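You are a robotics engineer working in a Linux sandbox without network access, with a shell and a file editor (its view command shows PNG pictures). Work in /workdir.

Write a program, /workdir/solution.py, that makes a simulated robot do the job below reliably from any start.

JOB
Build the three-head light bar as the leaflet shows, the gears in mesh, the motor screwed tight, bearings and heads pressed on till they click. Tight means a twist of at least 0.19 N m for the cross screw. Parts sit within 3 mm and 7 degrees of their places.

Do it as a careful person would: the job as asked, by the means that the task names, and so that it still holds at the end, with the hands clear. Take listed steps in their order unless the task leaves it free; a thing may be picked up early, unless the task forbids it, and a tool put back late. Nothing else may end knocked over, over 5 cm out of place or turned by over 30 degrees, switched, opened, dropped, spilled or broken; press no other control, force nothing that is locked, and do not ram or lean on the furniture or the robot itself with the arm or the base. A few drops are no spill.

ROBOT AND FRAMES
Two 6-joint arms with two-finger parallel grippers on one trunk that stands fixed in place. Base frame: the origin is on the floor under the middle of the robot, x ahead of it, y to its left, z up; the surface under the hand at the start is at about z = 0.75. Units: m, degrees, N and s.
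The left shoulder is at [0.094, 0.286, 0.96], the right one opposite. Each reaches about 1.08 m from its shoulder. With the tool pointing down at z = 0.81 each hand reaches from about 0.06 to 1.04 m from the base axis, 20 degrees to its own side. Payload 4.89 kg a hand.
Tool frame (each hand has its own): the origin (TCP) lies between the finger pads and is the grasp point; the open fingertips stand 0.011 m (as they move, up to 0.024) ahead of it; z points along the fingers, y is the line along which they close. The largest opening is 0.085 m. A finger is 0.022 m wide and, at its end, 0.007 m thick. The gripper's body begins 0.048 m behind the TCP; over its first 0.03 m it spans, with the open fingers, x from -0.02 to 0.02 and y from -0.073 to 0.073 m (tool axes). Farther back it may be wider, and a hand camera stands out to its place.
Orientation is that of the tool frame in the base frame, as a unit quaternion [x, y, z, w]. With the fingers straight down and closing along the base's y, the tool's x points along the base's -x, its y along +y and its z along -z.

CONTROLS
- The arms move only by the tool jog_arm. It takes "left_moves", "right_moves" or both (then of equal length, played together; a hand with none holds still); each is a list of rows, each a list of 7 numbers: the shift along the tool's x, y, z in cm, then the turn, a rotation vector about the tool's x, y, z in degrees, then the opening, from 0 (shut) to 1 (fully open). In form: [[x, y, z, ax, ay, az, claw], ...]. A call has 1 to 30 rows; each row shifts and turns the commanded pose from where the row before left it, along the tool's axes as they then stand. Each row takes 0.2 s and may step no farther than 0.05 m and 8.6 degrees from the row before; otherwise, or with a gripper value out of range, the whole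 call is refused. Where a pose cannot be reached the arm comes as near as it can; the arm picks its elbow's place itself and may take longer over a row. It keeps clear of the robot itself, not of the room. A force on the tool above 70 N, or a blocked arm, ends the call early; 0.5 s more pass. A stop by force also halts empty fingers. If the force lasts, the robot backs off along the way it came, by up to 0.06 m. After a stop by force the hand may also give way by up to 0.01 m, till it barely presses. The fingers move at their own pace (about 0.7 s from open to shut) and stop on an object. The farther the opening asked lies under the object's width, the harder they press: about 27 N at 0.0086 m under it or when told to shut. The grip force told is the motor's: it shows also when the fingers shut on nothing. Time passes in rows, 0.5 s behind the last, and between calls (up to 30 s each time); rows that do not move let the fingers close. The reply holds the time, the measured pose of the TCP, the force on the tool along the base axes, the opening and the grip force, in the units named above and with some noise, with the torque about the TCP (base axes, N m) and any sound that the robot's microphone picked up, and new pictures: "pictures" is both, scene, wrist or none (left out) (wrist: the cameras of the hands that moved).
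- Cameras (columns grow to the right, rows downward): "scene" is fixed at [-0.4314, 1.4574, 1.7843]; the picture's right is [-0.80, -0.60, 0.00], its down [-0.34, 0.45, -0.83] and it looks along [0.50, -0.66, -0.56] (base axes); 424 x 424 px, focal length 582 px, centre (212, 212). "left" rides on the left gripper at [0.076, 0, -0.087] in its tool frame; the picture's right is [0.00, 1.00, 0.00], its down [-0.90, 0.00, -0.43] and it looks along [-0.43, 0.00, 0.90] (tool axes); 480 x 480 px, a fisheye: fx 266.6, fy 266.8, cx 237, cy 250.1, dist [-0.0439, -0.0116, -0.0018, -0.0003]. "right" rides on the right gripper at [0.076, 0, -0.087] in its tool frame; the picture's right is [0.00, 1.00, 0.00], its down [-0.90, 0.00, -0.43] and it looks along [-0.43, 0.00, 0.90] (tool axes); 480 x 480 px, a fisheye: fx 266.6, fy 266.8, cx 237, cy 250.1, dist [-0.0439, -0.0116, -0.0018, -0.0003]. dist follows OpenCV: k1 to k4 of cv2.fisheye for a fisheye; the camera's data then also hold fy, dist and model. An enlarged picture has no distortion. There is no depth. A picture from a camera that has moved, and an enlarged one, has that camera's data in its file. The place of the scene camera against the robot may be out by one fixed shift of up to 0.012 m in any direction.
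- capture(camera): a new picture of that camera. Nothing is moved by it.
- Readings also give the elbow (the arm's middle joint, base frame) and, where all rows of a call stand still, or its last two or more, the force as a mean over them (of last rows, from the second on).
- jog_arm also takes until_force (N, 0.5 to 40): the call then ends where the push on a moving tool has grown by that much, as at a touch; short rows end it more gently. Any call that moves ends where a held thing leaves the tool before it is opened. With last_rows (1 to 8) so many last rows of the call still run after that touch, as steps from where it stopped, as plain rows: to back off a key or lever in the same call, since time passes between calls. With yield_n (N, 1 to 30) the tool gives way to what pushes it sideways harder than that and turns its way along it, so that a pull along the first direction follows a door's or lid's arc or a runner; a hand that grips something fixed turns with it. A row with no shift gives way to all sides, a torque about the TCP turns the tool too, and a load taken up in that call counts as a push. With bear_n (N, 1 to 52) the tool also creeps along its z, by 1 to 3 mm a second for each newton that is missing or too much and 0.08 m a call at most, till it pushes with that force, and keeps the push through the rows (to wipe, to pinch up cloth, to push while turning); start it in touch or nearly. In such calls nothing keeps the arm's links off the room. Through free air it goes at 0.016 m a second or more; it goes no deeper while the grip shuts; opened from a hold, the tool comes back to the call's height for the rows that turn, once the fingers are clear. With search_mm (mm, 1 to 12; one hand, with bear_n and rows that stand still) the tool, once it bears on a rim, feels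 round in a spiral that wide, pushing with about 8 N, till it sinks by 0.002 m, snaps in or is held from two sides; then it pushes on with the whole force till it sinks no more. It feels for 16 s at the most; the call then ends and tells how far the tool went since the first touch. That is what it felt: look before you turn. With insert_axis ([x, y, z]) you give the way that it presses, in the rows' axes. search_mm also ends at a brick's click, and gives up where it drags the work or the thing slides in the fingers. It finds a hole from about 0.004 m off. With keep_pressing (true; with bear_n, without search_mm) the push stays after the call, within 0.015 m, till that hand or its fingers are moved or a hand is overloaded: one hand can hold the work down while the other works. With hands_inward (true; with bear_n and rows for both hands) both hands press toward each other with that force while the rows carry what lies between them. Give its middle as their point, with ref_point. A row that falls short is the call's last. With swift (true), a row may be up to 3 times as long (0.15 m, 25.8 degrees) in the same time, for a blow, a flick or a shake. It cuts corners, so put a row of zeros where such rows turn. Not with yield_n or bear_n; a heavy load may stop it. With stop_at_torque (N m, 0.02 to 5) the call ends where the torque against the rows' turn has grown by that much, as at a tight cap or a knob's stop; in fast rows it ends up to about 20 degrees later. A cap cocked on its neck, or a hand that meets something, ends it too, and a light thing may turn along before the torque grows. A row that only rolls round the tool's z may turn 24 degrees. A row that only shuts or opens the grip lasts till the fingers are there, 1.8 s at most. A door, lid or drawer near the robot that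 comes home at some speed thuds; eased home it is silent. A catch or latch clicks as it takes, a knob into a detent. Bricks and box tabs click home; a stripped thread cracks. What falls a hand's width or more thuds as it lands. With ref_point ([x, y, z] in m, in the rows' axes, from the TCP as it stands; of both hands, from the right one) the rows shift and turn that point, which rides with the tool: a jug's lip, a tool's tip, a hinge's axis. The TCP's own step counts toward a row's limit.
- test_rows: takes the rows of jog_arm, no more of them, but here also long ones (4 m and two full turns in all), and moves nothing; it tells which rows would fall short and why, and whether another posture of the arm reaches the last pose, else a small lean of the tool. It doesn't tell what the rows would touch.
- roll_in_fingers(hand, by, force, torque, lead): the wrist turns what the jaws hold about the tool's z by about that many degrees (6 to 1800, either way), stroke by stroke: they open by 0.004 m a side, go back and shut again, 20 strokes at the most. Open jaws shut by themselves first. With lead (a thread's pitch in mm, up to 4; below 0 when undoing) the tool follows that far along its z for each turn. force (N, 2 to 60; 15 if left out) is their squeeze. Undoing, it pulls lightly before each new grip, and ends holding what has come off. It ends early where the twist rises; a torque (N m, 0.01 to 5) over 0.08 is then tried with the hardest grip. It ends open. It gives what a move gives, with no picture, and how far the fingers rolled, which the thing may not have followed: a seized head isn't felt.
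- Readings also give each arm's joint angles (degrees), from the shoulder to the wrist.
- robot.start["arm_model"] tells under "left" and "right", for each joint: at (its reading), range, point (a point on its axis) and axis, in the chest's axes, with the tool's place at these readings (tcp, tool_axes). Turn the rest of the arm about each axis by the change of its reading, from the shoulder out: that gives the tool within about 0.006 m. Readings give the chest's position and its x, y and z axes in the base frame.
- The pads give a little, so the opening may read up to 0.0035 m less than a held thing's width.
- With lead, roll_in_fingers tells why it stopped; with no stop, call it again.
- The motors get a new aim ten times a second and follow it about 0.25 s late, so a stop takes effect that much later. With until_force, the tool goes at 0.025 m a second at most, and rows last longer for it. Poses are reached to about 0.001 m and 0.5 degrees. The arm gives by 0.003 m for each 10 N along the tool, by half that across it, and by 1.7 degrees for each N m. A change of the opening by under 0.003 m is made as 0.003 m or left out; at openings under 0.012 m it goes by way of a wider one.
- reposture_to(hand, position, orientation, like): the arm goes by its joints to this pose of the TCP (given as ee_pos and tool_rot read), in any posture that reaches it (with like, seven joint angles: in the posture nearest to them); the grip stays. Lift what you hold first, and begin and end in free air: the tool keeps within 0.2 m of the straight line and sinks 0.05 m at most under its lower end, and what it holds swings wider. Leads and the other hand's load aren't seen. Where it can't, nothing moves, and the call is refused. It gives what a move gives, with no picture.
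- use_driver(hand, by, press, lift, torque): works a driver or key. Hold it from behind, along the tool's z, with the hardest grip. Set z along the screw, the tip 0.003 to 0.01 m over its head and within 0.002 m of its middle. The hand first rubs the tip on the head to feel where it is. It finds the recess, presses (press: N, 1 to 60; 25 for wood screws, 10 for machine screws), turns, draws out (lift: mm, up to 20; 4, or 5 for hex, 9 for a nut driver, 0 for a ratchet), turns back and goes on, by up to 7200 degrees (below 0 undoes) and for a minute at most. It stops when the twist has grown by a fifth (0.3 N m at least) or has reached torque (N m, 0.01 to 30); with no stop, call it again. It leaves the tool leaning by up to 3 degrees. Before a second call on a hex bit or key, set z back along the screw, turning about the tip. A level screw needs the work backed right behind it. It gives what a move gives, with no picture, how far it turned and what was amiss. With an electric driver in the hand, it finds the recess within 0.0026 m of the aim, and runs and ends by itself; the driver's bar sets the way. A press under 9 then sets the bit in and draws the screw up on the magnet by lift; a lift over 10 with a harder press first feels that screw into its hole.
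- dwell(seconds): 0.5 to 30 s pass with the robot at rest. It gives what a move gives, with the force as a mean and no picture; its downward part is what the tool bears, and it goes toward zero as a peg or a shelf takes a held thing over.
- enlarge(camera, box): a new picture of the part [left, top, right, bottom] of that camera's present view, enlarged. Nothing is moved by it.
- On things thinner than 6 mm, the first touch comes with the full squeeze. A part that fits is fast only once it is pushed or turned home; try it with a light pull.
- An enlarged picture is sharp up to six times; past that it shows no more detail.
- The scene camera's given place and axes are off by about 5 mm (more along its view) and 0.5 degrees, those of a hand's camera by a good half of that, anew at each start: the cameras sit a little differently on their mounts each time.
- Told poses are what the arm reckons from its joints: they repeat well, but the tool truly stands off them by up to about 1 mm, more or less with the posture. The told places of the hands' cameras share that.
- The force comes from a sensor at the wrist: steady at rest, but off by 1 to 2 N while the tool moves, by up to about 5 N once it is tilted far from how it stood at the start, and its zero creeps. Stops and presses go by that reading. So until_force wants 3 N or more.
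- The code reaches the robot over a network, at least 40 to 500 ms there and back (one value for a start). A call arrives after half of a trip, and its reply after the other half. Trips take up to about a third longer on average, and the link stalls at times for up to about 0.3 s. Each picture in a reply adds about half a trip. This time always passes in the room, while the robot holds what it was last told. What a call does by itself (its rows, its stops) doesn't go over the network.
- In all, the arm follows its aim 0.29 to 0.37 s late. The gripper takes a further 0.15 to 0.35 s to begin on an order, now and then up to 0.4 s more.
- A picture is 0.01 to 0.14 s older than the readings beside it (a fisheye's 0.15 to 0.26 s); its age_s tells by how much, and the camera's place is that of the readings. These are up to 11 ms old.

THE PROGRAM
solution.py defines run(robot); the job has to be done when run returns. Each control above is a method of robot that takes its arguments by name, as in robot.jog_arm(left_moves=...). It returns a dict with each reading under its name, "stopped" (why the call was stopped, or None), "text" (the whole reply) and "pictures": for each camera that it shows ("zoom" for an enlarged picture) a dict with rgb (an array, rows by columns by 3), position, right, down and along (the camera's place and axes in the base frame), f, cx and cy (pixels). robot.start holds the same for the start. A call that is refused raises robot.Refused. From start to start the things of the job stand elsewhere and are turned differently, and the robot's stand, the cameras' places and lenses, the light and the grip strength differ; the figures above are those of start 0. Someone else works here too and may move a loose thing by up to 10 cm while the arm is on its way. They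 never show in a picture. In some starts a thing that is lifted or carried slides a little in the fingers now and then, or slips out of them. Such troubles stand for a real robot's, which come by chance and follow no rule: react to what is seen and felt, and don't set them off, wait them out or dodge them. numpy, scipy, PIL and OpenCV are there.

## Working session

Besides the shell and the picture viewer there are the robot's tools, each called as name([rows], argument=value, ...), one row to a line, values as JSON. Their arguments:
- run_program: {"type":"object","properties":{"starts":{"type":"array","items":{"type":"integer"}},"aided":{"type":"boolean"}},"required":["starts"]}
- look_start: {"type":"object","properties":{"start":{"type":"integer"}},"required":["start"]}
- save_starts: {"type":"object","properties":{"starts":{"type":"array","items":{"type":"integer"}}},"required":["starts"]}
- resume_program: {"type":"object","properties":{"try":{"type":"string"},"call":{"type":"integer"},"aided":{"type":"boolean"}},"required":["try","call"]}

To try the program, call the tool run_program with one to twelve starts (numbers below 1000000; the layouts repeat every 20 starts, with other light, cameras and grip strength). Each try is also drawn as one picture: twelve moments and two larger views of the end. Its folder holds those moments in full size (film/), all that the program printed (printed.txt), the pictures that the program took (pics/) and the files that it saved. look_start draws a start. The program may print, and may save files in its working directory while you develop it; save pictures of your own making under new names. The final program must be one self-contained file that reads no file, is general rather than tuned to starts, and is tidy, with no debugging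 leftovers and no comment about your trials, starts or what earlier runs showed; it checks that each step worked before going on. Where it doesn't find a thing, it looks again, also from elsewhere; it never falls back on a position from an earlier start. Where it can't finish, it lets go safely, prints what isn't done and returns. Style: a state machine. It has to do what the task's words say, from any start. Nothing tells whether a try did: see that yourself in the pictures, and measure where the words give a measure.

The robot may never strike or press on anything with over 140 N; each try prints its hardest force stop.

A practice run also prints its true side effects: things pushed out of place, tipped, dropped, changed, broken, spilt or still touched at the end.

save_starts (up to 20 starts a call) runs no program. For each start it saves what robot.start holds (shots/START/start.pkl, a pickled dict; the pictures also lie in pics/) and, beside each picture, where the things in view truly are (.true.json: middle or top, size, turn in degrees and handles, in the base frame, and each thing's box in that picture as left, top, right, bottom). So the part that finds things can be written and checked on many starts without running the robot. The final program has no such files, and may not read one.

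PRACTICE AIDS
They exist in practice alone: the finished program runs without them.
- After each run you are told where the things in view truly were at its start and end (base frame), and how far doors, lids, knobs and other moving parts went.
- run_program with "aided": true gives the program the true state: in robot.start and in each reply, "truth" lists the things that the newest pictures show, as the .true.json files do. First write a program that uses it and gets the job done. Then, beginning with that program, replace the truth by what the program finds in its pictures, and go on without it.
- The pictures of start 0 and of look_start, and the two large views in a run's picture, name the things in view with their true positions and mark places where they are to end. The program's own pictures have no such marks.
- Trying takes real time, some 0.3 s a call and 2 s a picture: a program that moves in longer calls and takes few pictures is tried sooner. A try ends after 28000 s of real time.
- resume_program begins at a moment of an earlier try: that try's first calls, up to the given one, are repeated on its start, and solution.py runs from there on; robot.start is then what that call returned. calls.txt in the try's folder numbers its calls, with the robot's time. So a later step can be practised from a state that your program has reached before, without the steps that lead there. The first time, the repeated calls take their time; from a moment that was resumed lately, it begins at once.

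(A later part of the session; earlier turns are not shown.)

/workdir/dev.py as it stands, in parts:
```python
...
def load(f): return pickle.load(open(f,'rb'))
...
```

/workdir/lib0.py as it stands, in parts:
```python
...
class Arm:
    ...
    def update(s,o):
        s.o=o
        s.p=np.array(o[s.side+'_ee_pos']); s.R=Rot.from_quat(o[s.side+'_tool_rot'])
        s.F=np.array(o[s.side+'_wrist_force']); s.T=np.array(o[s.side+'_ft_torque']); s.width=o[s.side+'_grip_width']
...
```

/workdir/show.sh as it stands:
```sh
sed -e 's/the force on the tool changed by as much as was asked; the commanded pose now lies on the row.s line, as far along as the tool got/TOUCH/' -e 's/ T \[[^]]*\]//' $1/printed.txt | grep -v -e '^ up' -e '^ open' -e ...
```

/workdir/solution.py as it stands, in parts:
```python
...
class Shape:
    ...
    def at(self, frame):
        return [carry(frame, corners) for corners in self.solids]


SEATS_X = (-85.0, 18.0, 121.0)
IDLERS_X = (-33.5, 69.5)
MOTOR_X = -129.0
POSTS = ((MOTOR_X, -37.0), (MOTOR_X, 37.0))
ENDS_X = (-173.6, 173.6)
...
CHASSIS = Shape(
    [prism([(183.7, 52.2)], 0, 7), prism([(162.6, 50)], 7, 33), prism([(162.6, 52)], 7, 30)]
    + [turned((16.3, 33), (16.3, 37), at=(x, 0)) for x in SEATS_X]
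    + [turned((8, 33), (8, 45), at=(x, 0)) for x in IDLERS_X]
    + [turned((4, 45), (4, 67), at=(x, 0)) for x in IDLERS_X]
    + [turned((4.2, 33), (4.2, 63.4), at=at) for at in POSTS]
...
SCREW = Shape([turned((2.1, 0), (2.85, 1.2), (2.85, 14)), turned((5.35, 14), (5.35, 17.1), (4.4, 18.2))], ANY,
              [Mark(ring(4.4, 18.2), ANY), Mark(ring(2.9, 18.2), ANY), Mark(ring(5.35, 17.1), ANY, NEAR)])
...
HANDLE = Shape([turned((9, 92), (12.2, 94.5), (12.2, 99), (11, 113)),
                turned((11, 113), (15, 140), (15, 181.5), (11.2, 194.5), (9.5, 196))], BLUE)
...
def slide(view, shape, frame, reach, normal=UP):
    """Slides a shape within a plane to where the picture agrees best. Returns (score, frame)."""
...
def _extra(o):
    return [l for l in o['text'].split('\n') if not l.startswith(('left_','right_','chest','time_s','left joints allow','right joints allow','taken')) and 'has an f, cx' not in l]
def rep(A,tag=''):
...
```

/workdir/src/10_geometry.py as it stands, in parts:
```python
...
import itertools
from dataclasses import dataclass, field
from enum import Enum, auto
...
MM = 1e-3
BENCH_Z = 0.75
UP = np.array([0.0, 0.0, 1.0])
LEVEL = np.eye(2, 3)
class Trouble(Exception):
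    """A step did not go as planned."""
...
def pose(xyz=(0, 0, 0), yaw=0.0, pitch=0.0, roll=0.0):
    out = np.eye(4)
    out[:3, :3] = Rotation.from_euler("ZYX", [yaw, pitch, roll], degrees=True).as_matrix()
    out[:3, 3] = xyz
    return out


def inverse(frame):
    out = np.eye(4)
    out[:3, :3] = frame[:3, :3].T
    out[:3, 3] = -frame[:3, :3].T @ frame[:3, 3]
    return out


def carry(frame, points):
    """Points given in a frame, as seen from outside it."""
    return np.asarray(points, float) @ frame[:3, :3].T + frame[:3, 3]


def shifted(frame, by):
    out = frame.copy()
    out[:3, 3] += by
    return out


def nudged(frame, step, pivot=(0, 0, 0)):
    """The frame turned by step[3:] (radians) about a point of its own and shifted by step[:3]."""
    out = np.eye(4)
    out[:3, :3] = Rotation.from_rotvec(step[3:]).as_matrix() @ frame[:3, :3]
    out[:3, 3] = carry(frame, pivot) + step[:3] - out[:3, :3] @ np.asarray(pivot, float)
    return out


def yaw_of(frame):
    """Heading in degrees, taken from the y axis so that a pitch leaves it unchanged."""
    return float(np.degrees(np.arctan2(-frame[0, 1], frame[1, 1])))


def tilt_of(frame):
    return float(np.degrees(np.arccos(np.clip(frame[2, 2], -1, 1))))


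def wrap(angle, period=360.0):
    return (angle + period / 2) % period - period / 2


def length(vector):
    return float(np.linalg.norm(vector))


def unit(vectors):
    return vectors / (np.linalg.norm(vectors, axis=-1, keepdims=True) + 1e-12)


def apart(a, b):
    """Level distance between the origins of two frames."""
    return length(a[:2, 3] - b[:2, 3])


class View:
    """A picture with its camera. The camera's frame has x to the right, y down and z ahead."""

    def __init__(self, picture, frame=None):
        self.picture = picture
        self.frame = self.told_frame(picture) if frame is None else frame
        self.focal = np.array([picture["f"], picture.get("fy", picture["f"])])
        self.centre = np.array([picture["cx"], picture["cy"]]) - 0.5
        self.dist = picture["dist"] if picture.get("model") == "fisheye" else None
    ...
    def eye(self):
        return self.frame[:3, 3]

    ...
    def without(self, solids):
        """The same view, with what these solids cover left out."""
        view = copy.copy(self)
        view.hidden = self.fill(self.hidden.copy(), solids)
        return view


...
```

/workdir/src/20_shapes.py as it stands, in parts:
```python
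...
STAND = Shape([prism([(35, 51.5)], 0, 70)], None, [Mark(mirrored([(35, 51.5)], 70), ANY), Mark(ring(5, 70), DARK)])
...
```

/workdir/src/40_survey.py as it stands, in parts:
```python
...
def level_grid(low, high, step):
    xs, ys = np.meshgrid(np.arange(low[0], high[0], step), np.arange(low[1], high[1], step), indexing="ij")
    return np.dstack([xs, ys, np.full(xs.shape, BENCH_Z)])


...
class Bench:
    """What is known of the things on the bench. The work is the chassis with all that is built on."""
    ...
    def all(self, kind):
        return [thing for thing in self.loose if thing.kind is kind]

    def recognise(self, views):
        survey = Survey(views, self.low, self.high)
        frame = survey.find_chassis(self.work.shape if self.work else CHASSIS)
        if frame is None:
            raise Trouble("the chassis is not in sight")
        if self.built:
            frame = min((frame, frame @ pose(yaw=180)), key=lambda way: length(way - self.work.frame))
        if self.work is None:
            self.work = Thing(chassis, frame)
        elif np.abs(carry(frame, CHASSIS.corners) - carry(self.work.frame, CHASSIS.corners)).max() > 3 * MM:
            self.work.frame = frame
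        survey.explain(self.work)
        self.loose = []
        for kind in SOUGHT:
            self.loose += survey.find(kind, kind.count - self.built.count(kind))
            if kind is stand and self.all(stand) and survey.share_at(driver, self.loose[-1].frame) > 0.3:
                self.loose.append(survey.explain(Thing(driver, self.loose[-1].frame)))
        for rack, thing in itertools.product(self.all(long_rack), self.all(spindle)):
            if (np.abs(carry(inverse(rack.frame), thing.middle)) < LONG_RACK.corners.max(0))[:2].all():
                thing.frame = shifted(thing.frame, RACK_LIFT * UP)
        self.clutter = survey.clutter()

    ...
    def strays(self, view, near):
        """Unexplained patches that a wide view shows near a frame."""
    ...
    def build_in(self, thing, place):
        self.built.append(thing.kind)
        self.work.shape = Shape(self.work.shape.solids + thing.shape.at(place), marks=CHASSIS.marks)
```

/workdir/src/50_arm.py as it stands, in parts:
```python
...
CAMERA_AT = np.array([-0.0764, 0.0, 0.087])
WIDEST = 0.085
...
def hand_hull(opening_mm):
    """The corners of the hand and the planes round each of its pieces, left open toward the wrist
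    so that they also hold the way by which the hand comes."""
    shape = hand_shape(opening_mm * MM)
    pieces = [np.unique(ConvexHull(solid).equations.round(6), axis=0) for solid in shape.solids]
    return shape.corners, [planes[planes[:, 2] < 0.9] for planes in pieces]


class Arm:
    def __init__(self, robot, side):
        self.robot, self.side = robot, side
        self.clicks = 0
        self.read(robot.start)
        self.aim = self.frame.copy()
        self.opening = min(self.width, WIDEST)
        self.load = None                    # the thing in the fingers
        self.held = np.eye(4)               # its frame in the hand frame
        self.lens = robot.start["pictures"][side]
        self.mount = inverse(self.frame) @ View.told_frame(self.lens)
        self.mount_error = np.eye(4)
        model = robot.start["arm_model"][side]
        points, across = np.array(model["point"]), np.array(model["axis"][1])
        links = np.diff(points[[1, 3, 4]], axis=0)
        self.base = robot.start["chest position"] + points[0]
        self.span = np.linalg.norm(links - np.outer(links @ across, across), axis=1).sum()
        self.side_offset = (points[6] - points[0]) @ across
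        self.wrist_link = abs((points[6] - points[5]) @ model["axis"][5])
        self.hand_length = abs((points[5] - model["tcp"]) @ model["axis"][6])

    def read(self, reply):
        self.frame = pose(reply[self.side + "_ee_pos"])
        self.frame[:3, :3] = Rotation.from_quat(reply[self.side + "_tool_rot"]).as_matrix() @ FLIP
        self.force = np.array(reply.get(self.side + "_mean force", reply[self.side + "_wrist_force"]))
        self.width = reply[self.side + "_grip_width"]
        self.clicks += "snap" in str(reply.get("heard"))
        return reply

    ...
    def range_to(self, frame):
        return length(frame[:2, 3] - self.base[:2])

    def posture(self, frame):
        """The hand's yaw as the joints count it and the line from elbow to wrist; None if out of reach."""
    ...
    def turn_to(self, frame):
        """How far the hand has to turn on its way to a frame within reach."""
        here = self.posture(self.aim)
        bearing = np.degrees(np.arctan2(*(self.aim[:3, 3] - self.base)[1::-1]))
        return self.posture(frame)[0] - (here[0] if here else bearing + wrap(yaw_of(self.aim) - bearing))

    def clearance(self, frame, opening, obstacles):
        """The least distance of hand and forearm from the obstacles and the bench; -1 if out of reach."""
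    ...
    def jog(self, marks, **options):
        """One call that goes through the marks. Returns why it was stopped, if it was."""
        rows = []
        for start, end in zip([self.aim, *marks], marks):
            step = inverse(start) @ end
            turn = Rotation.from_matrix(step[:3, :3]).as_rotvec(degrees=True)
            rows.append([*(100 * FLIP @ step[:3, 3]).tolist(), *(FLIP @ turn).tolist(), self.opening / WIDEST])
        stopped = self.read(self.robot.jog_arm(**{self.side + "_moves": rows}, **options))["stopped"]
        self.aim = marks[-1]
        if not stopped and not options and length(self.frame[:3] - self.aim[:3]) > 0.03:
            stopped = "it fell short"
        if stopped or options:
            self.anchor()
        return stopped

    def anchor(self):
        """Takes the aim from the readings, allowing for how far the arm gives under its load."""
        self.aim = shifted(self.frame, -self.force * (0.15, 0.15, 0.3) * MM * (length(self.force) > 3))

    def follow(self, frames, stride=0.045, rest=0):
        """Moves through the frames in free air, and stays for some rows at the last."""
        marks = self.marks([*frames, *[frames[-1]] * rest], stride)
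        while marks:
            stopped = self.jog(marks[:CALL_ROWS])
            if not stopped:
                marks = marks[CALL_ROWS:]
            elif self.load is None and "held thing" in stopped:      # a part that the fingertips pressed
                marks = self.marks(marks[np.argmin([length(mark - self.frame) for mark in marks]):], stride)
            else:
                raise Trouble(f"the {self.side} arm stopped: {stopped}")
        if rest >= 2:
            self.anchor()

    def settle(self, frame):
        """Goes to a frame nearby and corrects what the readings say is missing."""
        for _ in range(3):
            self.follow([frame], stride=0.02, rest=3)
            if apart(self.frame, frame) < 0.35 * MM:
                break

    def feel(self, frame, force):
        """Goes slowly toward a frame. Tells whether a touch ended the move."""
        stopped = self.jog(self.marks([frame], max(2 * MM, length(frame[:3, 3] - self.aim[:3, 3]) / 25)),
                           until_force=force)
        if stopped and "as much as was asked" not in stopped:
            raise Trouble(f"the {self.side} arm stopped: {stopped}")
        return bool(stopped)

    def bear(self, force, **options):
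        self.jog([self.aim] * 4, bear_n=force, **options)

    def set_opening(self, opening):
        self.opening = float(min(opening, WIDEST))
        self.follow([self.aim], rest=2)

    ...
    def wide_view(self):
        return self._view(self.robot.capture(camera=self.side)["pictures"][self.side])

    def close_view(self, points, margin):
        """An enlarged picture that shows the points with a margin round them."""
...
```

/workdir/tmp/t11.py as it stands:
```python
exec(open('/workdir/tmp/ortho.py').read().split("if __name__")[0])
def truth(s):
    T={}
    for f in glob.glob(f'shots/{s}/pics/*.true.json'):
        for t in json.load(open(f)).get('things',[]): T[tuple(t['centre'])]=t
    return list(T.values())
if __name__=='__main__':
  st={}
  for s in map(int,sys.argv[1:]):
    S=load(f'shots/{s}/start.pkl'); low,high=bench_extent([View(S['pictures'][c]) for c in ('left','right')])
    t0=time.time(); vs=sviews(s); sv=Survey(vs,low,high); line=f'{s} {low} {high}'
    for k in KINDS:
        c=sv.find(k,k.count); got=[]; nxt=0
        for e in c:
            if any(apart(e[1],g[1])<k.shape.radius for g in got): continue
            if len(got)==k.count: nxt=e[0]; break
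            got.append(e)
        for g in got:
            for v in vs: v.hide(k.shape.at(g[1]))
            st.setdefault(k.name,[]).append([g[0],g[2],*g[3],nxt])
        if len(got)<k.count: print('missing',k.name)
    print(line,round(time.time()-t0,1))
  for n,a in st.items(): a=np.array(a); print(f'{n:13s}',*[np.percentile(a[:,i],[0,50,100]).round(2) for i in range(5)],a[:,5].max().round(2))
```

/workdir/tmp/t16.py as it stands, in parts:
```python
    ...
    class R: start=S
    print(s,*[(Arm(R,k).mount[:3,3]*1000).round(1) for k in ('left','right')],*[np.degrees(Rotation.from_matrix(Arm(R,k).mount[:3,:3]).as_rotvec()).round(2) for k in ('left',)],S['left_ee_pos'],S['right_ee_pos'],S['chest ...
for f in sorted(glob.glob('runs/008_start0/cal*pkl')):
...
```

```bash
cd /workdir && python3 - <<'EOF'
p='/workdir/src/10_geometry.py'; s=open(p).read()
s=s.replace('''class View:''','''def differ(a, b, lever=0.2):
    """Distance between two frames, a turn counting as its arc at the end of the lever."""
    return length(a[:3, 3] - b[:3, 3]) + lever * length(a[:3, :3] - b[:3, :3]) / np.sqrt(2)


class View:''')
open(p,'w').write(s)
p='/workdir/src/50_arm.py'; s=open(p).read()
s=s.replace("length(self.frame[:3] - self.aim[:3]) > 0.03","differ(self.frame, self.aim) > 0.025").replace("length(mark - self.frame)","differ(mark, self.frame)")
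open(p,'w').write(s)
p='/workdir/src/40_survey.py'; s=open(p).read()
s=s.replace("length(way - self.work.frame)","differ(way, self.work.frame)").replace("np.abs(carry(frame, CHASSIS.corners) - carry(self.work.frame, CHASSIS.corners)).max() > 3 * MM","differ(frame, self.work.frame) > 5 * MM")
open(p,'w').write(s)
EOF
cat > src/60_plan.py <<'EOF'


# ---------------------------------------------------------------------------------------------
# The leaflet's steps, and how each thing is handled (sizes in mm)
# ---------------------------------------------------------------------------------------------

@dataclass
class Handling:
    width: float            # where it is gripped, across its y axis
    tip_z: float            # of the fingertips over its foot
    hover: tuple            # where it waits, from its place, while both are looked at
    entry: float            # how far over its place it meets what takes it
    proud: float = 0        # how far over its place it is let go
    press: float = 0        # the opening with which the fingertips press it home, if they do
    offset: float = 0       # of the grip along its x axis
    pitch: float = 0        # of the hand, degrees

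    def grip(self):
        """The hand's frame in the thing's frame."""
        frame = pose((self.offset * MM, 0, 0), pitch=self.pitch)
        return shifted(frame, (self.tip_z * MM - carry(frame, hand_hull(self.width)[0])[:, 2].min()) * UP)


HANDLING = {
    bearing: Handling(26, 4.5, (0, 0, 20), 4, proud=1.5, press=13),
    spindle: Handling(21, 30, (0, 0, 28), 10),
    idler: Handling(21, 9.5, (0, 0, 64), 22),
    sleeve: Handling(16, 8, (0, 0, 48), 31),
    motor: Handling(42, 23, (0, 0, 30), 9),
    screw: Handling(11, 9.5, (0, 0, 32), 7),
    head: Handling(46, 19, (0, 0, 36), 10, proud=4.5, press=36),
    block: Handling(20, 19, (0, 14, 42), 27, proud=7, press=12, offset=40, pitch=15),
    driver: Handling(30, 145, (0, 0, 25), 66),
}
SCREW_TURN = 2200       # degrees from the first thread to the head's seat
DRIVER_TIP = 5 * MM     # in the driver's frame


class State(Enum):
    SURVEY = auto()
    CALIBRATE = auto()
    CHOOSE = auto()
    FETCH = auto()
    SET_DOWN = auto()
    ALIGN = auto()
    SEAT = auto()
    PRESS = auto()
    CHECK = auto()
    DRIVE = auto()
    STOW = auto()
    RECOVER = auto()
    FINISH = auto()


@dataclass(eq=False)
class Step:
    text: str
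    kind: Kind
    state: State            # what follows once the thing is in the hand
    place: np.ndarray       # of the thing, in the chassis' frame
    yaws: tuple             # of the hand in the chassis' frame that leave room and a good view
    tight: bool = False     # whether a screw is tightened or only run down


def leaflet_steps():
    """The gears' yaws put a tooth against a gap all along the train."""
    def parts(kind, places, yaws=(90, -90)):
        return [Step(f"{kind.name} {number}", kind, State.ALIGN, pose(np.multiply(place[:3], MM), place[3]), yaws)
                for number, place in enumerate(places, 1)]

    screws = parts(screw, [(x, y, 56.4, 0) for x, y in POSTS])
    drives = [Step(f"{screws[index].text} {'tight' if tight else 'run down'}", driver, State.DRIVE,
                   screws[index].place, (0,), tight) for index, tight in ((0, False), (1, True), (0, True))]
    return [*parts(bearing, [(x, 0, 33, 0) for x in SEATS_X]),
            *parts(spindle, [(x, 0, 35, 0) for x in SEATS_X]),
            *parts(idler, [(x, 0, 45, 10) for x in IDLERS_X], (0, 180)),
            *parts(sleeve, [(x, y, 33, 0) for x, y in POSTS]),
            *parts(motor, [(MOTOR_X, 0, 45, 0)], (0,)),
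            *screws, *drives, Step("driver back in its stand", driver, State.STOW, pose(), ()),
            *parts(head, [(x, 0, 95, 0) for x in SEATS_X]),
            *parts(block, [(x, 0, 7, -90 * np.sign(x)) for x in ENDS_X])]


# ---------------------------------------------------------------------------------------------
# Choosing grips, places and ways
# ---------------------------------------------------------------------------------------------

@dataclass
class Grasp:
    arm: Arm
    thing: Thing
    frame: np.ndarray       # of the hand
    opening: float
    room: float             # the least gap between the open hand and anything
    final: bool             # whether the thing can be built in from this grip


def turns(kind, gripped=False):
    """The turns of a thing that make no difference to its place, or to a grip on it."""
    period = kind.period if kind.period == 180 or (kind.period and not gripped) else 10
    return [pose(yaw=yaw) for yaw in np.arange(0, 359, period)]


def look_pose(frame, thing):
    """The hand drawn back from a grip far enough to see the thing."""
    rise = max(thing.top + 0.055, BENCH_Z + 0.115) - frame[2, 3]
    return frame @ pose(rise * UP)


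def best_grasp(bench, arm, thing, frames, final):
    """Of the hand's frames the one with most room; among equals the one least turned and tilted."""
    obstacles = bench.obstacles(but=thing)
    obstacles = obstacles[(np.abs(obstacles - thing.middle).max(1) < 0.2) | (obstacles[:, 2] > BENCH_Z + 0.08)]
    width, choices = HANDLING[thing.kind].width * MM, []
    for frame in frames:
        if arm.posture(frame) and arm.posture(look_pose(frame, thing)) and arm.posture(shifted(frame, 0.1 * UP)):
            cost = (abs(arm.turn_to(frame)) / 150 + tilt_of(frame) / 20) * MM
            for slack in (6 * MM, 4.5 * MM, 3 * MM):
                room = min(slack, arm.clearance(frame, width + 2 * slack, obstacles))
                choices.append((room - cost, Grasp(arm, thing, frame, width + 2 * slack, room, final)))
                if room == slack:
                    break
    choices = [choice for choice in choices if choice[1].room > 1 * MM]
    return max(choices, key=lambda choice: choice[0], default=(0, None))[1]


def final_grasp(bench, arm, thing):
    grip = HANDLING[thing.kind].grip()
    return best_grasp(bench, arm, thing, [thing.frame @ turn @ grip for turn in turns(thing.kind, True)], True)


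def passing_grasp(bench, arm, thing):
    """A grip, leaning if need be, that only serves to put the thing where it is easier to take."""
    grips = [replace(HANDLING[thing.kind], offset=0, pitch=pitch).grip() for pitch in (0, -15, 15, -25, 25)]
    return best_grasp(bench, arm, thing, [thing.frame @ turn @ grip for turn in turns(thing.kind, True) for grip in grips], False)


def placing_pose(bench, arm, step, lift=0.0):
    """The hand's frame that puts the held thing at a step's place, or that much over it."""
    obstacles, choices = bench.obstacles(), []
    for turn in turns(step.kind):
        on_work = shifted(step.place, lift * UP) @ turn @ inverse(arm.held)
        askew = min(abs(wrap(yaw_of(on_work) - yaw)) for yaw in step.yaws)
        frame = bench.work.frame @ on_work
        if arm.posture(frame) and arm.posture(shifted(frame, 0.06 * UP)):
            room = arm.clearance(shifted(frame, 0.012 * UP), arm.width + 0.01, obstacles) if askew < 30 else 0
            choices.append((min(room / MM, 4) - askew / 8 - abs(arm.turn_to(frame)) / 150, frame))
    if not choices:
        raise Trouble("its place is out of reach")
    return max(choices, key=lambda choice: choice[0])[1]


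def resting_pose(bench, arm, builder):
    """The hand's frame that stands the held thing on a free spot which the builder reaches well."""
    obstacles = bench.obstacles()
    spots = level_grid(bench.low + 0.07, bench.high - 0.07, 0.02).reshape(-1, 3)
    free = cKDTree(obstacles[:, :2]).query(spots[:, :2])[0] - arm.load.shape.radius
    off_range = np.abs(np.linalg.norm((spots - builder.base)[:, :2], axis=1) - 0.55) - 0.22
    costs = np.linalg.norm(spots - arm.frame[:3, 3], axis=1) + 10 * np.maximum(0.05 - free, 0) + 10 * np.maximum(off_range, 0)
    for spot in spots[np.argsort(costs)][:200]:
        frames = [pose(spot, yaw) @ inverse(arm.held) for yaw in range(0, 360, 20)]
        frames = [frame for frame in frames if arm.posture(frame) and arm.posture(shifted(frame, 0.1 * UP))]
        for frame in sorted(frames, key=lambda frame: abs(arm.turn_to(frame))):
            if builder.posture(pose(spot + 0.03 * UP)) and arm.clearance(frame, arm.width + 0.012, obstacles) > 6 * MM:
                return frame
    raise Trouble("there is no free spot on the bench")


def route(bench, arm, goal):
    """Frames that lead straight up, across over all that stands on the bench, and straight down."""
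    if arm.posture(goal) is None:
        raise Trouble(f"the {arm.side} arm does not reach")
    start, turn = arm.aim, arm.turn_to(goal)
    obstacles = bench.obstacles()
    obstacles = obstacles[obstacles[:, 2] > BENCH_Z + 0.06]
    floor = BENCH_Z + (0.09 if bench.all(stand) else 0.23)
    leans = [Rotation.from_matrix((pose(yaw=-yaw_of(end)) @ end)[:3, :3]).as_rotvec() for end in (start, goal)]
    innermost = min(0.34, arm.range_to(start), arm.range_to(goal))
    body = hand_hull(round(arm.width / MM))[0]
    if arm.load:
        body = np.vstack([body, carry(arm.held, [(0, 0, 0), *arm.load.shape.corners])])

    def lifted(frame, at_end):
        """The frame raised till it is clear, or None."""
        lowest = carry(frame, body)[:, 2].min()
        needed = floor
        if arm.load and not at_end:
            below = np.linalg.norm((obstacles - (frame @ arm.held)[:3, 3])[:, :2], axis=1) < arm.load.shape.radius + 0.03
            needed = obstacles[below, 2].max(initial=floor - 0.02) + 0.02
        frame = shifted(frame, max(needed - lowest, 0) * UP)
        while arm.posture(frame):
            if at_end or arm.clearance(frame, max(arm.width, arm.opening), obstacles) > 0.025:
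                return frame
            frame = shifted(frame, 0.01 * UP)
        return None

    frames = []
    for share in np.linspace(0, 1, 2 + int(max(apart(start, goal) / 0.04, abs(turn) / 8))):
        spot = start[:3, 3] + share * (goal - start)[:3, 3]
        frame = pose(spot, yaw_of(start) + share * turn) @ nudged(np.eye(4), np.r_[0, 0, 0, leans[0] + share * (leans[1] - leans[0])])
        outward = unit((spot - arm.base) * (1, 1, 0))
        frame = shifted(frame, max(innermost - arm.range_to(frame), 0) * outward)
        tries = (lifted(shifted(frame, aside * outward), share in (0, 1)) for aside in (0, 0.03, -0.03, 0.07, -0.07, -0.12, -0.2))
        frames.append(next((frame for frame in tries if frame is not None), None))
    if any(frame is None for frame in frames):
        raise Trouble(f"the {arm.side} arm finds no way")
    heights = ndimage.maximum_filter1d([frame[2, 3] for frame in frames], 3)
    heights = np.minimum(np.maximum.accumulate(heights), np.maximum.accumulate(heights[::-1])[::-1])
    for frame, height in zip(frames, heights):
        frame[2, 3] = height
    return [frames[0], *frames, frames[-1], goal]
EOF
sed -i 's/from dataclasses import dataclass, field/from dataclasses import dataclass, field, replace/' src/10_geometry.py
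cat > src/70_job.py <<'EOF'


# ---------------------------------------------------------------------------------------------
# Close looks
# ---------------------------------------------------------------------------------------------

GOOD_MATCH = 0.4


def spin_range(kind):
    return 4 if kind.period else 0.01


def locate(view, kind, frame):
    """Fits a thing that stands at about that frame; a gear's teeth may stand anyhow."""
    spins = np.linspace(-0.5, 0.5, 8, endpoint=False) * min(kind.period, 20) if kind.period else [0]
    _, frame = max((slide(view, kind.shape, frame @ pose(yaw=spin), 8 * MM * LEVEL) for spin in spins),
                   key=lambda found: found[0])
    return fit_pose([view], kind.shape, frame, (3, 3, 0.3), (0.01, 0.01, spin_range(kind)))


def look_at_load(arm):
    """Measures how the thing sits in the fingers: as it was taken, or slid along them."""
    kind, frame = arm.load.kind, arm.frame @ arm.held
    view = arm.close_view(carry(frame, kind.shape.corners), 0.012)
    fit = fit_pose([view], kind.shape, frame, (1, 1, 0.3), (0.3, 0.3, spin_range(kind)))
    slid = slide(view, kind.shape, shifted(frame, -5 * MM * UP), [9 * MM * UP, 0.5 * MM * arm.frame[:3, 0]])[1]
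    loose = fit_pose([view], kind.shape, slid, (0.7, 0.7, 2), (2, 2, spin_range(kind)))
    if loose.match > fit.match + 0.12:
        fit = loose
    if fit.match < GOOD_MATCH:
        raise Trouble(f"the {kind.name} does not sit in the fingers as it should")
    arm.held = inverse(arm.frame) @ fit.frame


def look_at_support(arm, thing, point, margin):
    """Measures anew where the chassis or the stand is, most exactly at a point of it."""
    view = arm.close_view(carry(thing.frame, point), margin)
    if arm.load:
        view = view.without(arm.load.shape.at(arm.frame @ arm.held))
    fit = fit_pose([view], thing.shape, thing.frame, (1, 1, 0.5), (0.01, 0.01, 0.3), pivot=point)
    if fit.match < 0.65:
        frame = slide(view, thing.shape, thing.frame, 0.012 * LEVEL)[1]
        moved = fit_pose([view], thing.shape, frame, (3, 3, 0.5), (0.01, 0.01, 2), reach=4 * MM, pivot=point)
        fit = moved if moved.match > fit.match + 0.1 else fit
    if fit.match < GOOD_MATCH:
        raise Trouble(f"the {thing.kind.name} is not where it was")
    thing.frame = fit.frame


# ---------------------------------------------------------------------------------------------
# The job, as a state machine: each method does one state's work and returns the next state
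# ---------------------------------------------------------------------------------------------

TRIES_PER_STEP = 5


class Job:
    def __init__(self, robot):
        self.robot = robot
        self.arms = [Arm(robot, side) for side in ("left", "right")]
        self.arm = self.builder = self.arms[0]      # the arm now at work, and the one that builds
        self.bench = Bench([View(arm.lens) for arm in self.arms])
        self.steps = leaflet_steps()                # those still to do
        self.views = {}                             # of the last survey, by arm
        self.grasp = None
        self.driven = {}                            # how far each screw has been turned in
        self.calibrated = False
        self.failures = 0

    @property
    def step(self):
        return self.steps[0]

    @property
    def handling(self):
        return HANDLING[self.step.kind]

    @property
    def site(self):
        return self.bench.work.frame @ self.step.place

    def run(self):
        state = State.SURVEY
        while state is not None:
            try:
                state = getattr(self, state.name.lower())()
            except (Trouble, self.robot.Refused) as trouble:
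                print(f"{state.name.lower()}: {trouble}")
                self.failures += 1
                state = State.RECOVER if self.steps and self.failures <= TRIES_PER_STEP + 2 else None
        print("Not done: " + ", ".join(step.text for step in self.steps) if self.steps else "The light bar is built.")

    def step_done(self):
        print("done:", self.steps.pop(0).text)
        self.failures = 0
        return State.CHOOSE if self.steps else State.FINISH

    # -- moving about

    def travel(self, goal):
        self.arm.follow(route(self.bench, self.arm, goal), rest=3)

    def use(self, arm):
        """Takes an arm into use; the other is turned away to its own side."""
        for other in self.arms:
            outward = pose(yaw=55 * np.sign(other.base[1]))
            parked = shifted(outward, other.base + carry(outward, (0.4, 0, 0.1)))
            if other is not arm and apart(other.frame, parked) > 0.03:
                other.follow(route(self.bench, other, parked))
        self.arm = arm

    def let_go(self, rise):
        arm = self.arm
        arm.load = None
        arm.set_opening(self.handling.width * MM + 0.01)
        arm.follow([arm.aim @ pose(rise * UP)], stride=0.02, rest=3)

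    # -- getting to know the bench

    def survey(self):
        """Looks down on the bench from a grid of places, which moves with each failure."""
        bench, shift = self.bench, 0.025 * ((self.failures + 1) % 3 - 1)
        middle = (bench.low[1] + bench.high[1]) / 2
        for arm in sorted(self.arms, key=lambda arm: arm is not self.arm):
            self.use(arm)
            arm.opening, self.views[arm] = WIDEST, []
            for row, out in enumerate((0.1, 0.3, 0.5)):
                for ahead in (0.06, 0.24, 0.42)[::(-1) ** row]:
                    spot = np.array([bench.low[0] + ahead - abs(shift), middle + out * np.sign(arm.base[1]) + shift])
                    spot = spot - CAMERA_AT[:2] - arm.base[:2]
                    spot = arm.base[:2] + unit(spot) * np.clip(length(spot), 0.3, 0.83)
                    if arm.posture(pose((*spot, BENCH_Z + 0.255))):
                        self.travel(pose((*spot, BENCH_Z + 0.255)))
                        self.views[arm].append(arm.wide_view())
        bench.recognise(sum(self.views.values(), []))
        return State.CHOOSE if self.calibrated else State.CALIBRATE

    def calibrate(self):
        """Finds how each camera sits on its hand, by looking at the chassis with the hand turned three ways."""
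        work = self.bench.work
        self.builder = min(self.arms, key=lambda arm: arm.range_to(work.frame))
        for arm in sorted(self.arms, key=lambda arm: arm is self.builder):
            self.use(arm)
            end = min((work.frame @ pose((x, 0, 0)) for x in (-0.125, 0.125)), key=arm.range_to)[:3, 3]
            bearing = np.degrees(np.arctan2(*(end - arm.base)[1::-1]))
            views = []
            for spot, turn in ((end, -105), (end, 0), (end, 105), (work.frame[:3, 3], 50)):
                frame = pose((*spot[:2], work.top + 0.06), bearing + turn)
                if arm.clearance(frame, WIDEST, self.bench.obstacles()) > 0.015:
                    self.travel(frame)
                    views.append(arm.close_view(spot + 0.035 * UP - 0.02 * frame[:3, 0], 0.08))
            cameras = [view.frame for view in views]
            fit = fit_edges(views, work.shape,
                            lambda step: (nudged(work.frame, step[:6]), [camera @ nudged(np.eye(4), step[6:]) for camera in cameras]),
                            np.array([8, 8, 0.4, 0.2, 0.2, 20, 3, 3, 3, 8, 8, 8]) * MM, np.geomspace(9 * MM, 0.4 * MM, 8))
            if len(views) >= 3 and fit.match > 0.55:
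                correction = nudged(np.eye(4), fit.step[6:])
                arm.mount_error, work.frame = arm.mount_error @ correction, fit.frame
                for view in self.views[arm]:
                    view.frame = view.frame @ correction
            elif arm is self.builder:
                raise Trouble("the chassis does not look as it should")
        self.calibrated = True
        self.bench.recognise(sum(self.views.values(), []))
        return State.CHOOSE

    # -- taking a thing

    def choose(self):
        """Picks the thing for the next step and a grip: one to build with, else one to move it with."""
        bench = self.bench
        if self.arm.load:
            return self.step.state
        things = sorted(bench.all(self.step.kind), key=lambda thing: apart(thing.frame, self.site))
        if not things:
            raise Trouble(f"no {self.step.kind.name} is in sight")
        grasps = [grasp for thing in things if (grasp := final_grasp(bench, self.builder, thing))]
        if not grasps:
            grasps = [grasp for thing in things for arm in sorted(self.arms, key=lambda arm: arm.range_to(thing.frame))
                      if (grasp := passing_grasp(bench, arm, thing))]
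        if not grasps:
            raise Trouble(f"the hands cannot get at a {self.step.kind.name}")
        self.grasp = max(grasps, key=lambda grasp: grasp.room)
        return State.FETCH

    def fetch(self):
        bench, arm, thing, width = self.bench, self.grasp.arm, self.grasp.thing, self.handling.width * MM
        self.use(arm)
        arm.opening = min(width + 0.03, WIDEST)
        self.travel(look_pose(self.grasp.frame, thing))
        if self.failures == 0 and bench.strays(arm.wide_view(), thing.frame):
            raise Trouble(f"something has been moved near the {thing.kind.name}")
        view = arm.close_view(carry(thing.frame, thing.shape.corners), 0.014)
        if thing.kind is driver:
            frame = slide(view, HANDLE, thing.frame, 8 * MM * LEVEL)[1]
            frame = nudged(thing.frame, np.r_[0, 0, 0, np.cross(UP, (frame - thing.frame)[:3, 3]) / 0.11], (0, 0, 0.04))
            fit = fit_pose([view], HANDLE, frame, (1, 1, 0.5), (2, 2, 0.01), pivot=(0, 0, 0.04))
        else:
            fit = locate(view.without([solid for other in (bench.work, *bench.loose) for solid in other.solids
                                       if other is not thing and other.top > thing.top]), thing.kind, thing.frame)
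        if fit.match < GOOD_MATCH:
            raise Trouble(f"the {thing.kind.name} is not where it was")
        thing.frame = fit.frame
        grasp = (final_grasp if self.grasp.final else passing_grasp)(bench, arm, thing)
        if grasp is None:
            raise Trouble(f"there is no room for the fingers at the {thing.kind.name}")
        over = grasp.frame @ pose((thing.shape.height - self.handling.tip_z * MM + 6 * MM) * UP)
        if differ(arm.aim, look_pose(grasp.frame, thing)) > 0.05:
            self.travel(look_pose(grasp.frame, thing))
        arm.opening = grasp.opening
        arm.settle(over)
        if arm.feel(grasp.frame, 6):
            raise Trouble(f"the fingers met something beside the {thing.kind.name}")
        arm.set_opening(0)
        if abs(arm.width - width) > 3 * MM:
            raise Trouble(f"the fingers missed the {thing.kind.name}")
        bench.loose.remove(thing)
        arm.load, arm.held = thing, inverse(arm.frame) @ thing.frame
        arm.held[1, 3] = 0
        arm.follow([shifted(arm.aim, (0.09 if thing.kind is driver else 0.03) * thing.frame[:3, 2])], stride=0.015)
        return self.step.state if grasp.final else State.SET_DOWN

    def set_down(self):
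        """Stands the held thing on a free spot of the bench."""
        arm, thing = self.arm, self.arm.load
        self.travel(shifted(resting_pose(self.bench, arm, self.builder), 0.02 * UP))
        arm.feel(shifted(arm.aim, -0.024 * UP), 4)
        frame = arm.frame @ arm.held
        thing.frame = pose((*frame[:2, 3], BENCH_Z), yaw_of(frame))
        self.bench.loose.append(thing)
        self.let_go(thing.shape.height)
        return State.RECOVER if self.grasp.final else State.CHOOSE

    # -- building it in

    def align(self):
        """Holds the part over its place and measures both."""
        hover = self.site[:3, :3] @ self.handling.hover * MM
        self.travel(shifted(placing_pose(self.bench, self.arm, self.step), hover))
        look_at_load(self.arm)
        look_at_support(self.arm, self.bench.work, self.step.place[:3, 3], 0.075)
        return State.SEAT

    def seat(self):
        """Lowers the part till it rests, and checks by its height that it went in."""
        arm, handling = self.arm, self.handling
        goal = placing_pose(self.bench, arm, self.step)

        def too_high():
            return (arm.frame @ arm.held)[2, 3] - self.site[2, 3] > (handling.proud + 1.6) * MM

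        arm.clicks = 0
        arm.settle(shifted(goal, (handling.entry + 4) * MM * UP))
        if not arm.feel(shifted(arm.aim, -(handling.entry + 10) * MM * UP), 5):
            raise Trouble(f"the {self.step.kind.name} met nothing at its place")
        if too_high():
            arm.bear(8)
        if too_high():
            look_at_load(arm)
        if too_high():
            arm.bear(8, search_mm=2.5)
        if too_high():
            raise Trouble(f"the {self.step.kind.name} does not go in")
        arm.follow([arm.frame])
        if handling.press and not arm.clicks:
            return State.PRESS
        self.let_go(0.06)
        return State.CHECK

    def press(self):
        """Presses on the part's top with the fingertips, ever harder, till it clicks or is home."""
        arm, handling, kind = self.arm, self.handling, self.step.kind
        home = self.site[2, 3] + kind.shape.height

        def tips_over_home():
            return carry(arm.frame, hand_hull(handling.press)[0])[:, 2].min() - home

        arm.load = None
        arm.set_opening(handling.width * MM + 8 * MM)
        arm.follow([shifted(arm.aim, ((handling.proud + 5) * MM - tips_over_home()) * UP)], stride=0.02)
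        arm.set_opening(handling.press * MM)
        if not arm.feel(shifted(arm.aim, -(handling.proud + 9) * MM * UP), 4) or tips_over_home() < -2 * MM:
            raise Trouble(f"the {kind.name} is not at its place")
        for force in (20, 26, 32, 40):
            if arm.clicks or (kind is block and tips_over_home() < 1.2 * MM):
                break
            arm.bear(force)
        else:
            raise Trouble(f"the {kind.name} does not go home")
        arm.follow([shifted(arm.frame, 5 * MM * UP), shifted(arm.frame, 0.045 * UP)], stride=0.02)
        arm.set_opening(handling.width * MM + 0.03)
        return State.CHECK

    def check(self):
        """Sees that the part stands at its place."""
        kind = self.step.kind
        view = self.arm.close_view(carry(self.site, kind.shape.corners), 0.014)
        fit = fit_pose([view], kind.shape, self.site, (1, 1, 0.5), (0.5, 0.5, spin_range(kind)))
        if fit.match < 0.0 or differ(fit.frame, self.site, 0) > 3 * MM:
            raise Trouble(f"the {kind.name} is not at its place")
        self.bench.build_in(self.grasp.thing, self.step.place)
        return self.step_done()

    # -- the screws

    def drive(self):
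        """Runs a screw down, or tightens it. The first is left loose till the second is in, as a
        motor that is clamped at one ear lifts the other."""
        arm, step = self.arm, self.step
        which = tuple(step.place[:3, 3])

        def over_head(gap):
            sunk = min(self.driven.setdefault(which, 0), SCREW_TURN) / 360 * MM
            return placing_pose(self.bench, arm, step, SCREW.height - sunk + gap - DRIVER_TIP)

        self.travel(over_head(0.025))
        look_at_load(arm)
        look_at_support(arm, self.bench.work, step.place[:3, 3], 0.075)
        arm.settle(over_head(5 * MM))
        turn = (2 * SCREW_TURN if step.tight else SCREW_TURN - 250) - self.driven[which]
        reply = arm.read(self.robot.use_driver(hand=arm.side, by=turn, press=10, lift=4, torque=0.3 if step.tight else 0.1))
        arm.anchor()
        self.driven[which] += reply["turned"]
        arm.follow([shifted(arm.aim, 0.025 * UP)], stride=0.01)
        if "twist" in str(reply["stopped"]):
            if self.driven[which] < 0.8 * SCREW_TURN:
                raise Trouble("the screw binds before it is down")
            return self.step_done()
        if reply["stopped"] or reply["turned"] < min(turn, 300) - 50 or self.driven[which] > 1.9 * SCREW_TURN:
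            raise Trouble(f"the screw does not go in: {reply['stopped']}")
        return State.DRIVE if step.tight or reply["turned"] < turn - 200 else self.step_done()

    def stow(self):
        """Puts the driver back in its stand, turned as it was."""
        arm = self.arm
        holder, = self.bench.all(stand)

        def over_hole(gap):
            return pose(holder.frame[:3, 3] + (STAND.height - DRIVER_TIP + gap) * UP, yaw_of(arm.load.frame)) @ inverse(arm.held)

        self.travel(over_hole(0.025))
        look_at_load(arm)
        look_at_support(arm, holder, STAND.height * UP, 0.07)
        arm.settle(over_hole(3 * MM))
        arm.feel(over_hole(-STAND.height), 5)
        if arm.frame[2, 3] > over_hole(-0.03)[2, 3]:
            raise Trouble("the driver does not go into its stand")
        arm.load.frame = arm.frame @ arm.held
        self.bench.loose.append(arm.load)
        self.let_go(0.075)
        return self.step_done()

    # -- when something went wrong, and the end

    def recover(self):
        """Draws the hand up. What it still holds is tried again, then put down; else the bench is surveyed anew."""
        arm = self.arm
        arm.anchor()
        if arm.load and arm.width < 0.5 * self.handling.width * MM:
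            arm.load = None
        if arm.load is None and arm.opening == 0:
            arm.set_opening(arm.width + 0.012)
        arm.follow([shifted(arm.aim, 0.04 * UP)], stride=0.01, rest=2)
        if arm.load is None:
            return State.SURVEY if self.failures < TRIES_PER_STEP else State.FINISH
        if arm.load.kind is driver:
            return self.step.state if self.failures < TRIES_PER_STEP else State.STOW
        return State.ALIGN if self.failures % 2 and self.grasp.final and self.failures < TRIES_PER_STEP else State.SET_DOWN

    def finish(self):
        self.use(None)
        return None


def run(robot):
    Job(robot).run()
EOF
cat > devlog.py <<'EOF'


# ---- development only ----
import pickle as _pk, time as _time, io as _io, base64 as _b64, zlib as _zl
from PIL import Image as _Image
np.set_printoptions(precision=2,suppress=True,linewidth=200)
_LOG=[]; _N={'calls':0,'t':0,'pic':0,'tag':''}
def _log(*a):
    with open('log.txt','a') as f: print(f"[{_N['calls']} t{_N['t']:.0f}]",*a,file=f)
def _extra(o):
    return [l.replace('the force on the tool changed by as much as was asked','TOUCH').split('; the commanded pose')[0] for l in o['text'].split('\n') if not l.startswith(('left_','right_','chest','time_s','left joints allow','right joints allow','taken')) and 'has an f, cx' not in l]
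class _Proxy:
    def __init__(s,r): s._r=r; s.start=r.start; s.Refused=r.Refused
    def __getattr__(s,n):
        f=getattr(s._r,n)
        def g(**k):
            o=f(**k); _N['calls']+=1; _N['t']=o.get('time_s',_N['t'])
            if n in('jog_arm','use_driver','test_rows','roll_in_fingers','reposture_to'):
                side='right' if 'right_moves' in k or k.get('hand')=='right' else 'left'; opt={a:b for a,b in k.items() if 'moves' not in a}; ex=_extra(o)
                if (opt or ex) and side+'_ee_pos' in o: _log('   ',opt,(np.array(o[side+'_ee_pos'])*1000).round(1),'F',o.get(side+'_mean force',o[side+'_wrist_force']),'w',o[side+'_grip_width'],*ex)
            if n=='capture':
                P=o['pictures'][k['camera']]
            return o
        return g
def _dump(name,**kw):
    _N['pic']+=1; n=f"{_N['pic']:03d}_{_N['tag']}_{name}"
    with open(n+'.pkl','wb') as f: _pk.dump(kw,f)
    return n
def _vd(v): return dict(picture=v.picture,frame=v.frame,hidden=np.packbits(v.hidden))
def _shape_name(sh): return next((n for n,v in globals().items() if v is sh),None) or [np.float32(s) for s in sh.solids]
_fit_pose,_fit_edges=fit_pose,fit_edges
_CTX={}
def fit_pose(views,shape,frame,*a,**k):
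    f=_fit_pose(views,shape,frame,*a,**k)
    if views[0].dist is None:
        sn=_shape_name(shape); H=_CTX['job'].arm.frame
        n=_dump('fit',views=[_vd(v) for v in views],shape=sn,prior=frame,frame=f.frame,hand=H,match=f.match,width=_CTX['job'].arm.width)
        _log('    fit',n[:3],sn if isinstance(sn,str) else 'work',f'm{f.match:.2f}','d',H[:3,:3].T@f.step[:3]*1000,'r',np.degrees(H[:3,:3].T@f.step[3:]),'at',(f.frame[:3,3]*1000).round(1),'inhand',((inverse(H)@f.frame)[:3,3]*1000).round(1))
    return f
def fit_edges(views,shape,arrange,spread,reaches):
    before=[_vd(v) for v in views]; f=_fit_edges(views,shape,arrange,spread,reaches)
    if len(spread)==12: _log('    cal',_dump('cal',views=[_vd(v) for v in views],before=before,shape=_shape_name(shape),frame=f.frame,prior=arrange(np.zeros(12))[0],match=f.match)[:3],len(views),f'm{f.match:.2f}',f.step*1000)
    return f
_rec,_str=Bench.recognise,Bench.strays
def _bd(B): return dict(low=B.low,high=B.high,work=B.work and B.work.frame,solids=B.work and _shape_name(B.work.shape),built=[k.name for k in B.built],loose=[(t.kind.name,t.frame) for t in B.loose],clutter=B.clutter)
def _recognise(B,views,*a):
    before=_bd(B)
    try: _rec(B,views,*a)
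    finally: _log('    bench',_dump('survey',views=[_vd(v) for v in views],bench=_bd(B),before=before)[:3],len(B.loose),'+',len(B.built),'clutter',[len(c) for c in B.clutter])
def _strays(B,view,near):
    r=_str(B,view,near)
    if r: _log('    strays',_dump('strays',views=[_vd(view)],bench=_bd(B),near=near)[:3],[(len(p),p.mean(0)*1000) for p in r])
    return r
Bench.recognise,Bench.strays=_recognise,_strays
_KEEP={n:v for n,v in globals().items() if isinstance(v,(Kind,Shape)) or n in('Job','Arm','Bench','Thing','Grasp','Step','Shape','State','Handling')}
_KEEP.update({'State.'+s.name:s for s in State})
class _P(_pk.Pickler):
    def persistent_id(s,o):
        if isinstance(o,_Proxy): return 'robot'
        if isinstance(o,View): return 'none'
        if isinstance(o,np.ndarray) and o.shape==(480,480,3): return 'rgb'
        return next((n for n,v in _KEEP.items() if v is o),None)
class _U(_pk.Unpickler):
    def persistent_load(s,n): return _CTX['robot'] if n=='robot' else None if n=='none' else np.zeros((480,480,3),np.uint8) if n=='rgb' else _KEEP[n]
def _wrap(name,f):
    def g(job):
        _CTX['job']=job; _N['tag']=(job.step.text.replace(' ','') if job.steps else 'end')[:14]+'_'+name
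        _log(name.upper(),job.step.text if job.steps else '',f'cpu{_time.process_time():.0f}',*((job.grasp.arm.side,'final' if job.grasp.final else 'PASS',f'room{job.grasp.room*1000:.1f} yaw{yaw_of(job.grasp.frame):.0f} tilt{tilt_of(job.grasp.frame):.0f}') if name=='fetch' else ()))
        if name in('choose','recover','drive','align'):
            if job.bench.work: job.bench.work.shape.__dict__.pop('points',None) if job.bench.work.shape is not CHASSIS and False else None
            with open(f"state_{_N['calls']:04d}_{name}.pkl",'wb') as o: _P(o).dump(job)
        if STOP and job.steps and job.step.text.startswith(STOP): job.use(None); return None
        return f(job)
    return g
for _s in State: setattr(Job,_s.name.lower(),_wrap(_s.name.lower(),getattr(Job,_s.name.lower())))
def print(*a,**k):
    import builtins
    if 'file' in k: return builtins.print(*a,**k)
    _log('>>',*a)
    if a[0]!='done:': builtins.print(f"[{_N['calls']} t{_N['t']:.0f} {_N['tag']}]",' '.join(map(str,a))[:150])
RESUME=None; STOP=None; SKIP=()
def run(robot):
    robot=_CTX['robot']=_Proxy(robot)
    if RESUME:
        _N['calls']=RESUME[0]; job=_U(_io.BytesIO(_zl.decompress(_b64.b64decode(RESUME[2])))).load()
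        for arm in job.arms: arm.read(robot.start) if 'left_ee_pos' in robot.start else None
        job.survey=lambda: (job.__dict__.pop('survey'),State[RESUME[1].upper()])[1]
    else: job=Job(robot)
    job.steps=[s for s in job.steps if not any(k in s.text for k in SKIP)]
    job.run()
EOF
cat > build.sh <<'EOF'
#!/bin/bash
# build.sh final | dev ['python lines'] | resume statefile ['python lines']
cd /workdir
cat src/[1-8]*.py > solution.py
[ "$1" = final ] && exit
cat devlog.py >> solution.py
if [ "$1" = resume ]; then python3 - "$2" >> solution.py <<'PY'
import sys,zlib,base64,os
f=sys.argv[1]; _,n,name=os.path.basename(f)[:-4].split('_',2)
print('RESUME=',(int(n),name,base64.b64encode(zlib.compress(open(f,'rb').read(),9)).decode()))
PY
shift; fi
echo "$2" >> solution.py; python3 -m py_compile solution.py; wc -c solution.py
EOF
chmod +x build.sh; python3 tmp/t15.py 0 1 2 3 4 5 7 9 8 6
```

```text
0 22 err 2.0 4.0 yaw -88.5 -89.0 lifted 0 0 clutter [4636, 3867] 8.5
1 22 err 2.7 3.9 yaw -90.1 -90.0 lifted 2 2 clutter [5393, 3976] 8.0
2 22 err 2.7 4.3 yaw -90.0 -90.0 lifted 1 1 clutter [5588, 4027] 8.4
3 22 err 3.8 8.3 yaw -89.4 -89.0 lifted 1 1 clutter [4298, 3902] 8.2
4 22 err 3.0 7.0 yaw -88.2 -89.0 lifted 0 0 clutter [3912, 4821] 8.4
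5 22 err 5.3 6.4 yaw -87.9 -88.0 lifted 0 0 clutter [4534, 3939] 8.6
7 22 err 2.4 4.8 yaw 87.1 87.0 lifted 1 1 clutter [4698, 3774] 8.3
9 22 err 3.1 5.0 yaw -89.7 -90.0 lifted 0 0 clutter [21, 4781, 3873] 8.1
8 22 err 3.7 5.4 yaw -90.8 -90.0 lifted 0 0 clutter [3638, 3965] 8.0
6 22 err 3.7 7.4 yaw -89.7 -90.0 lifted 0 0 clutter [4151, 3893] 8.0
```

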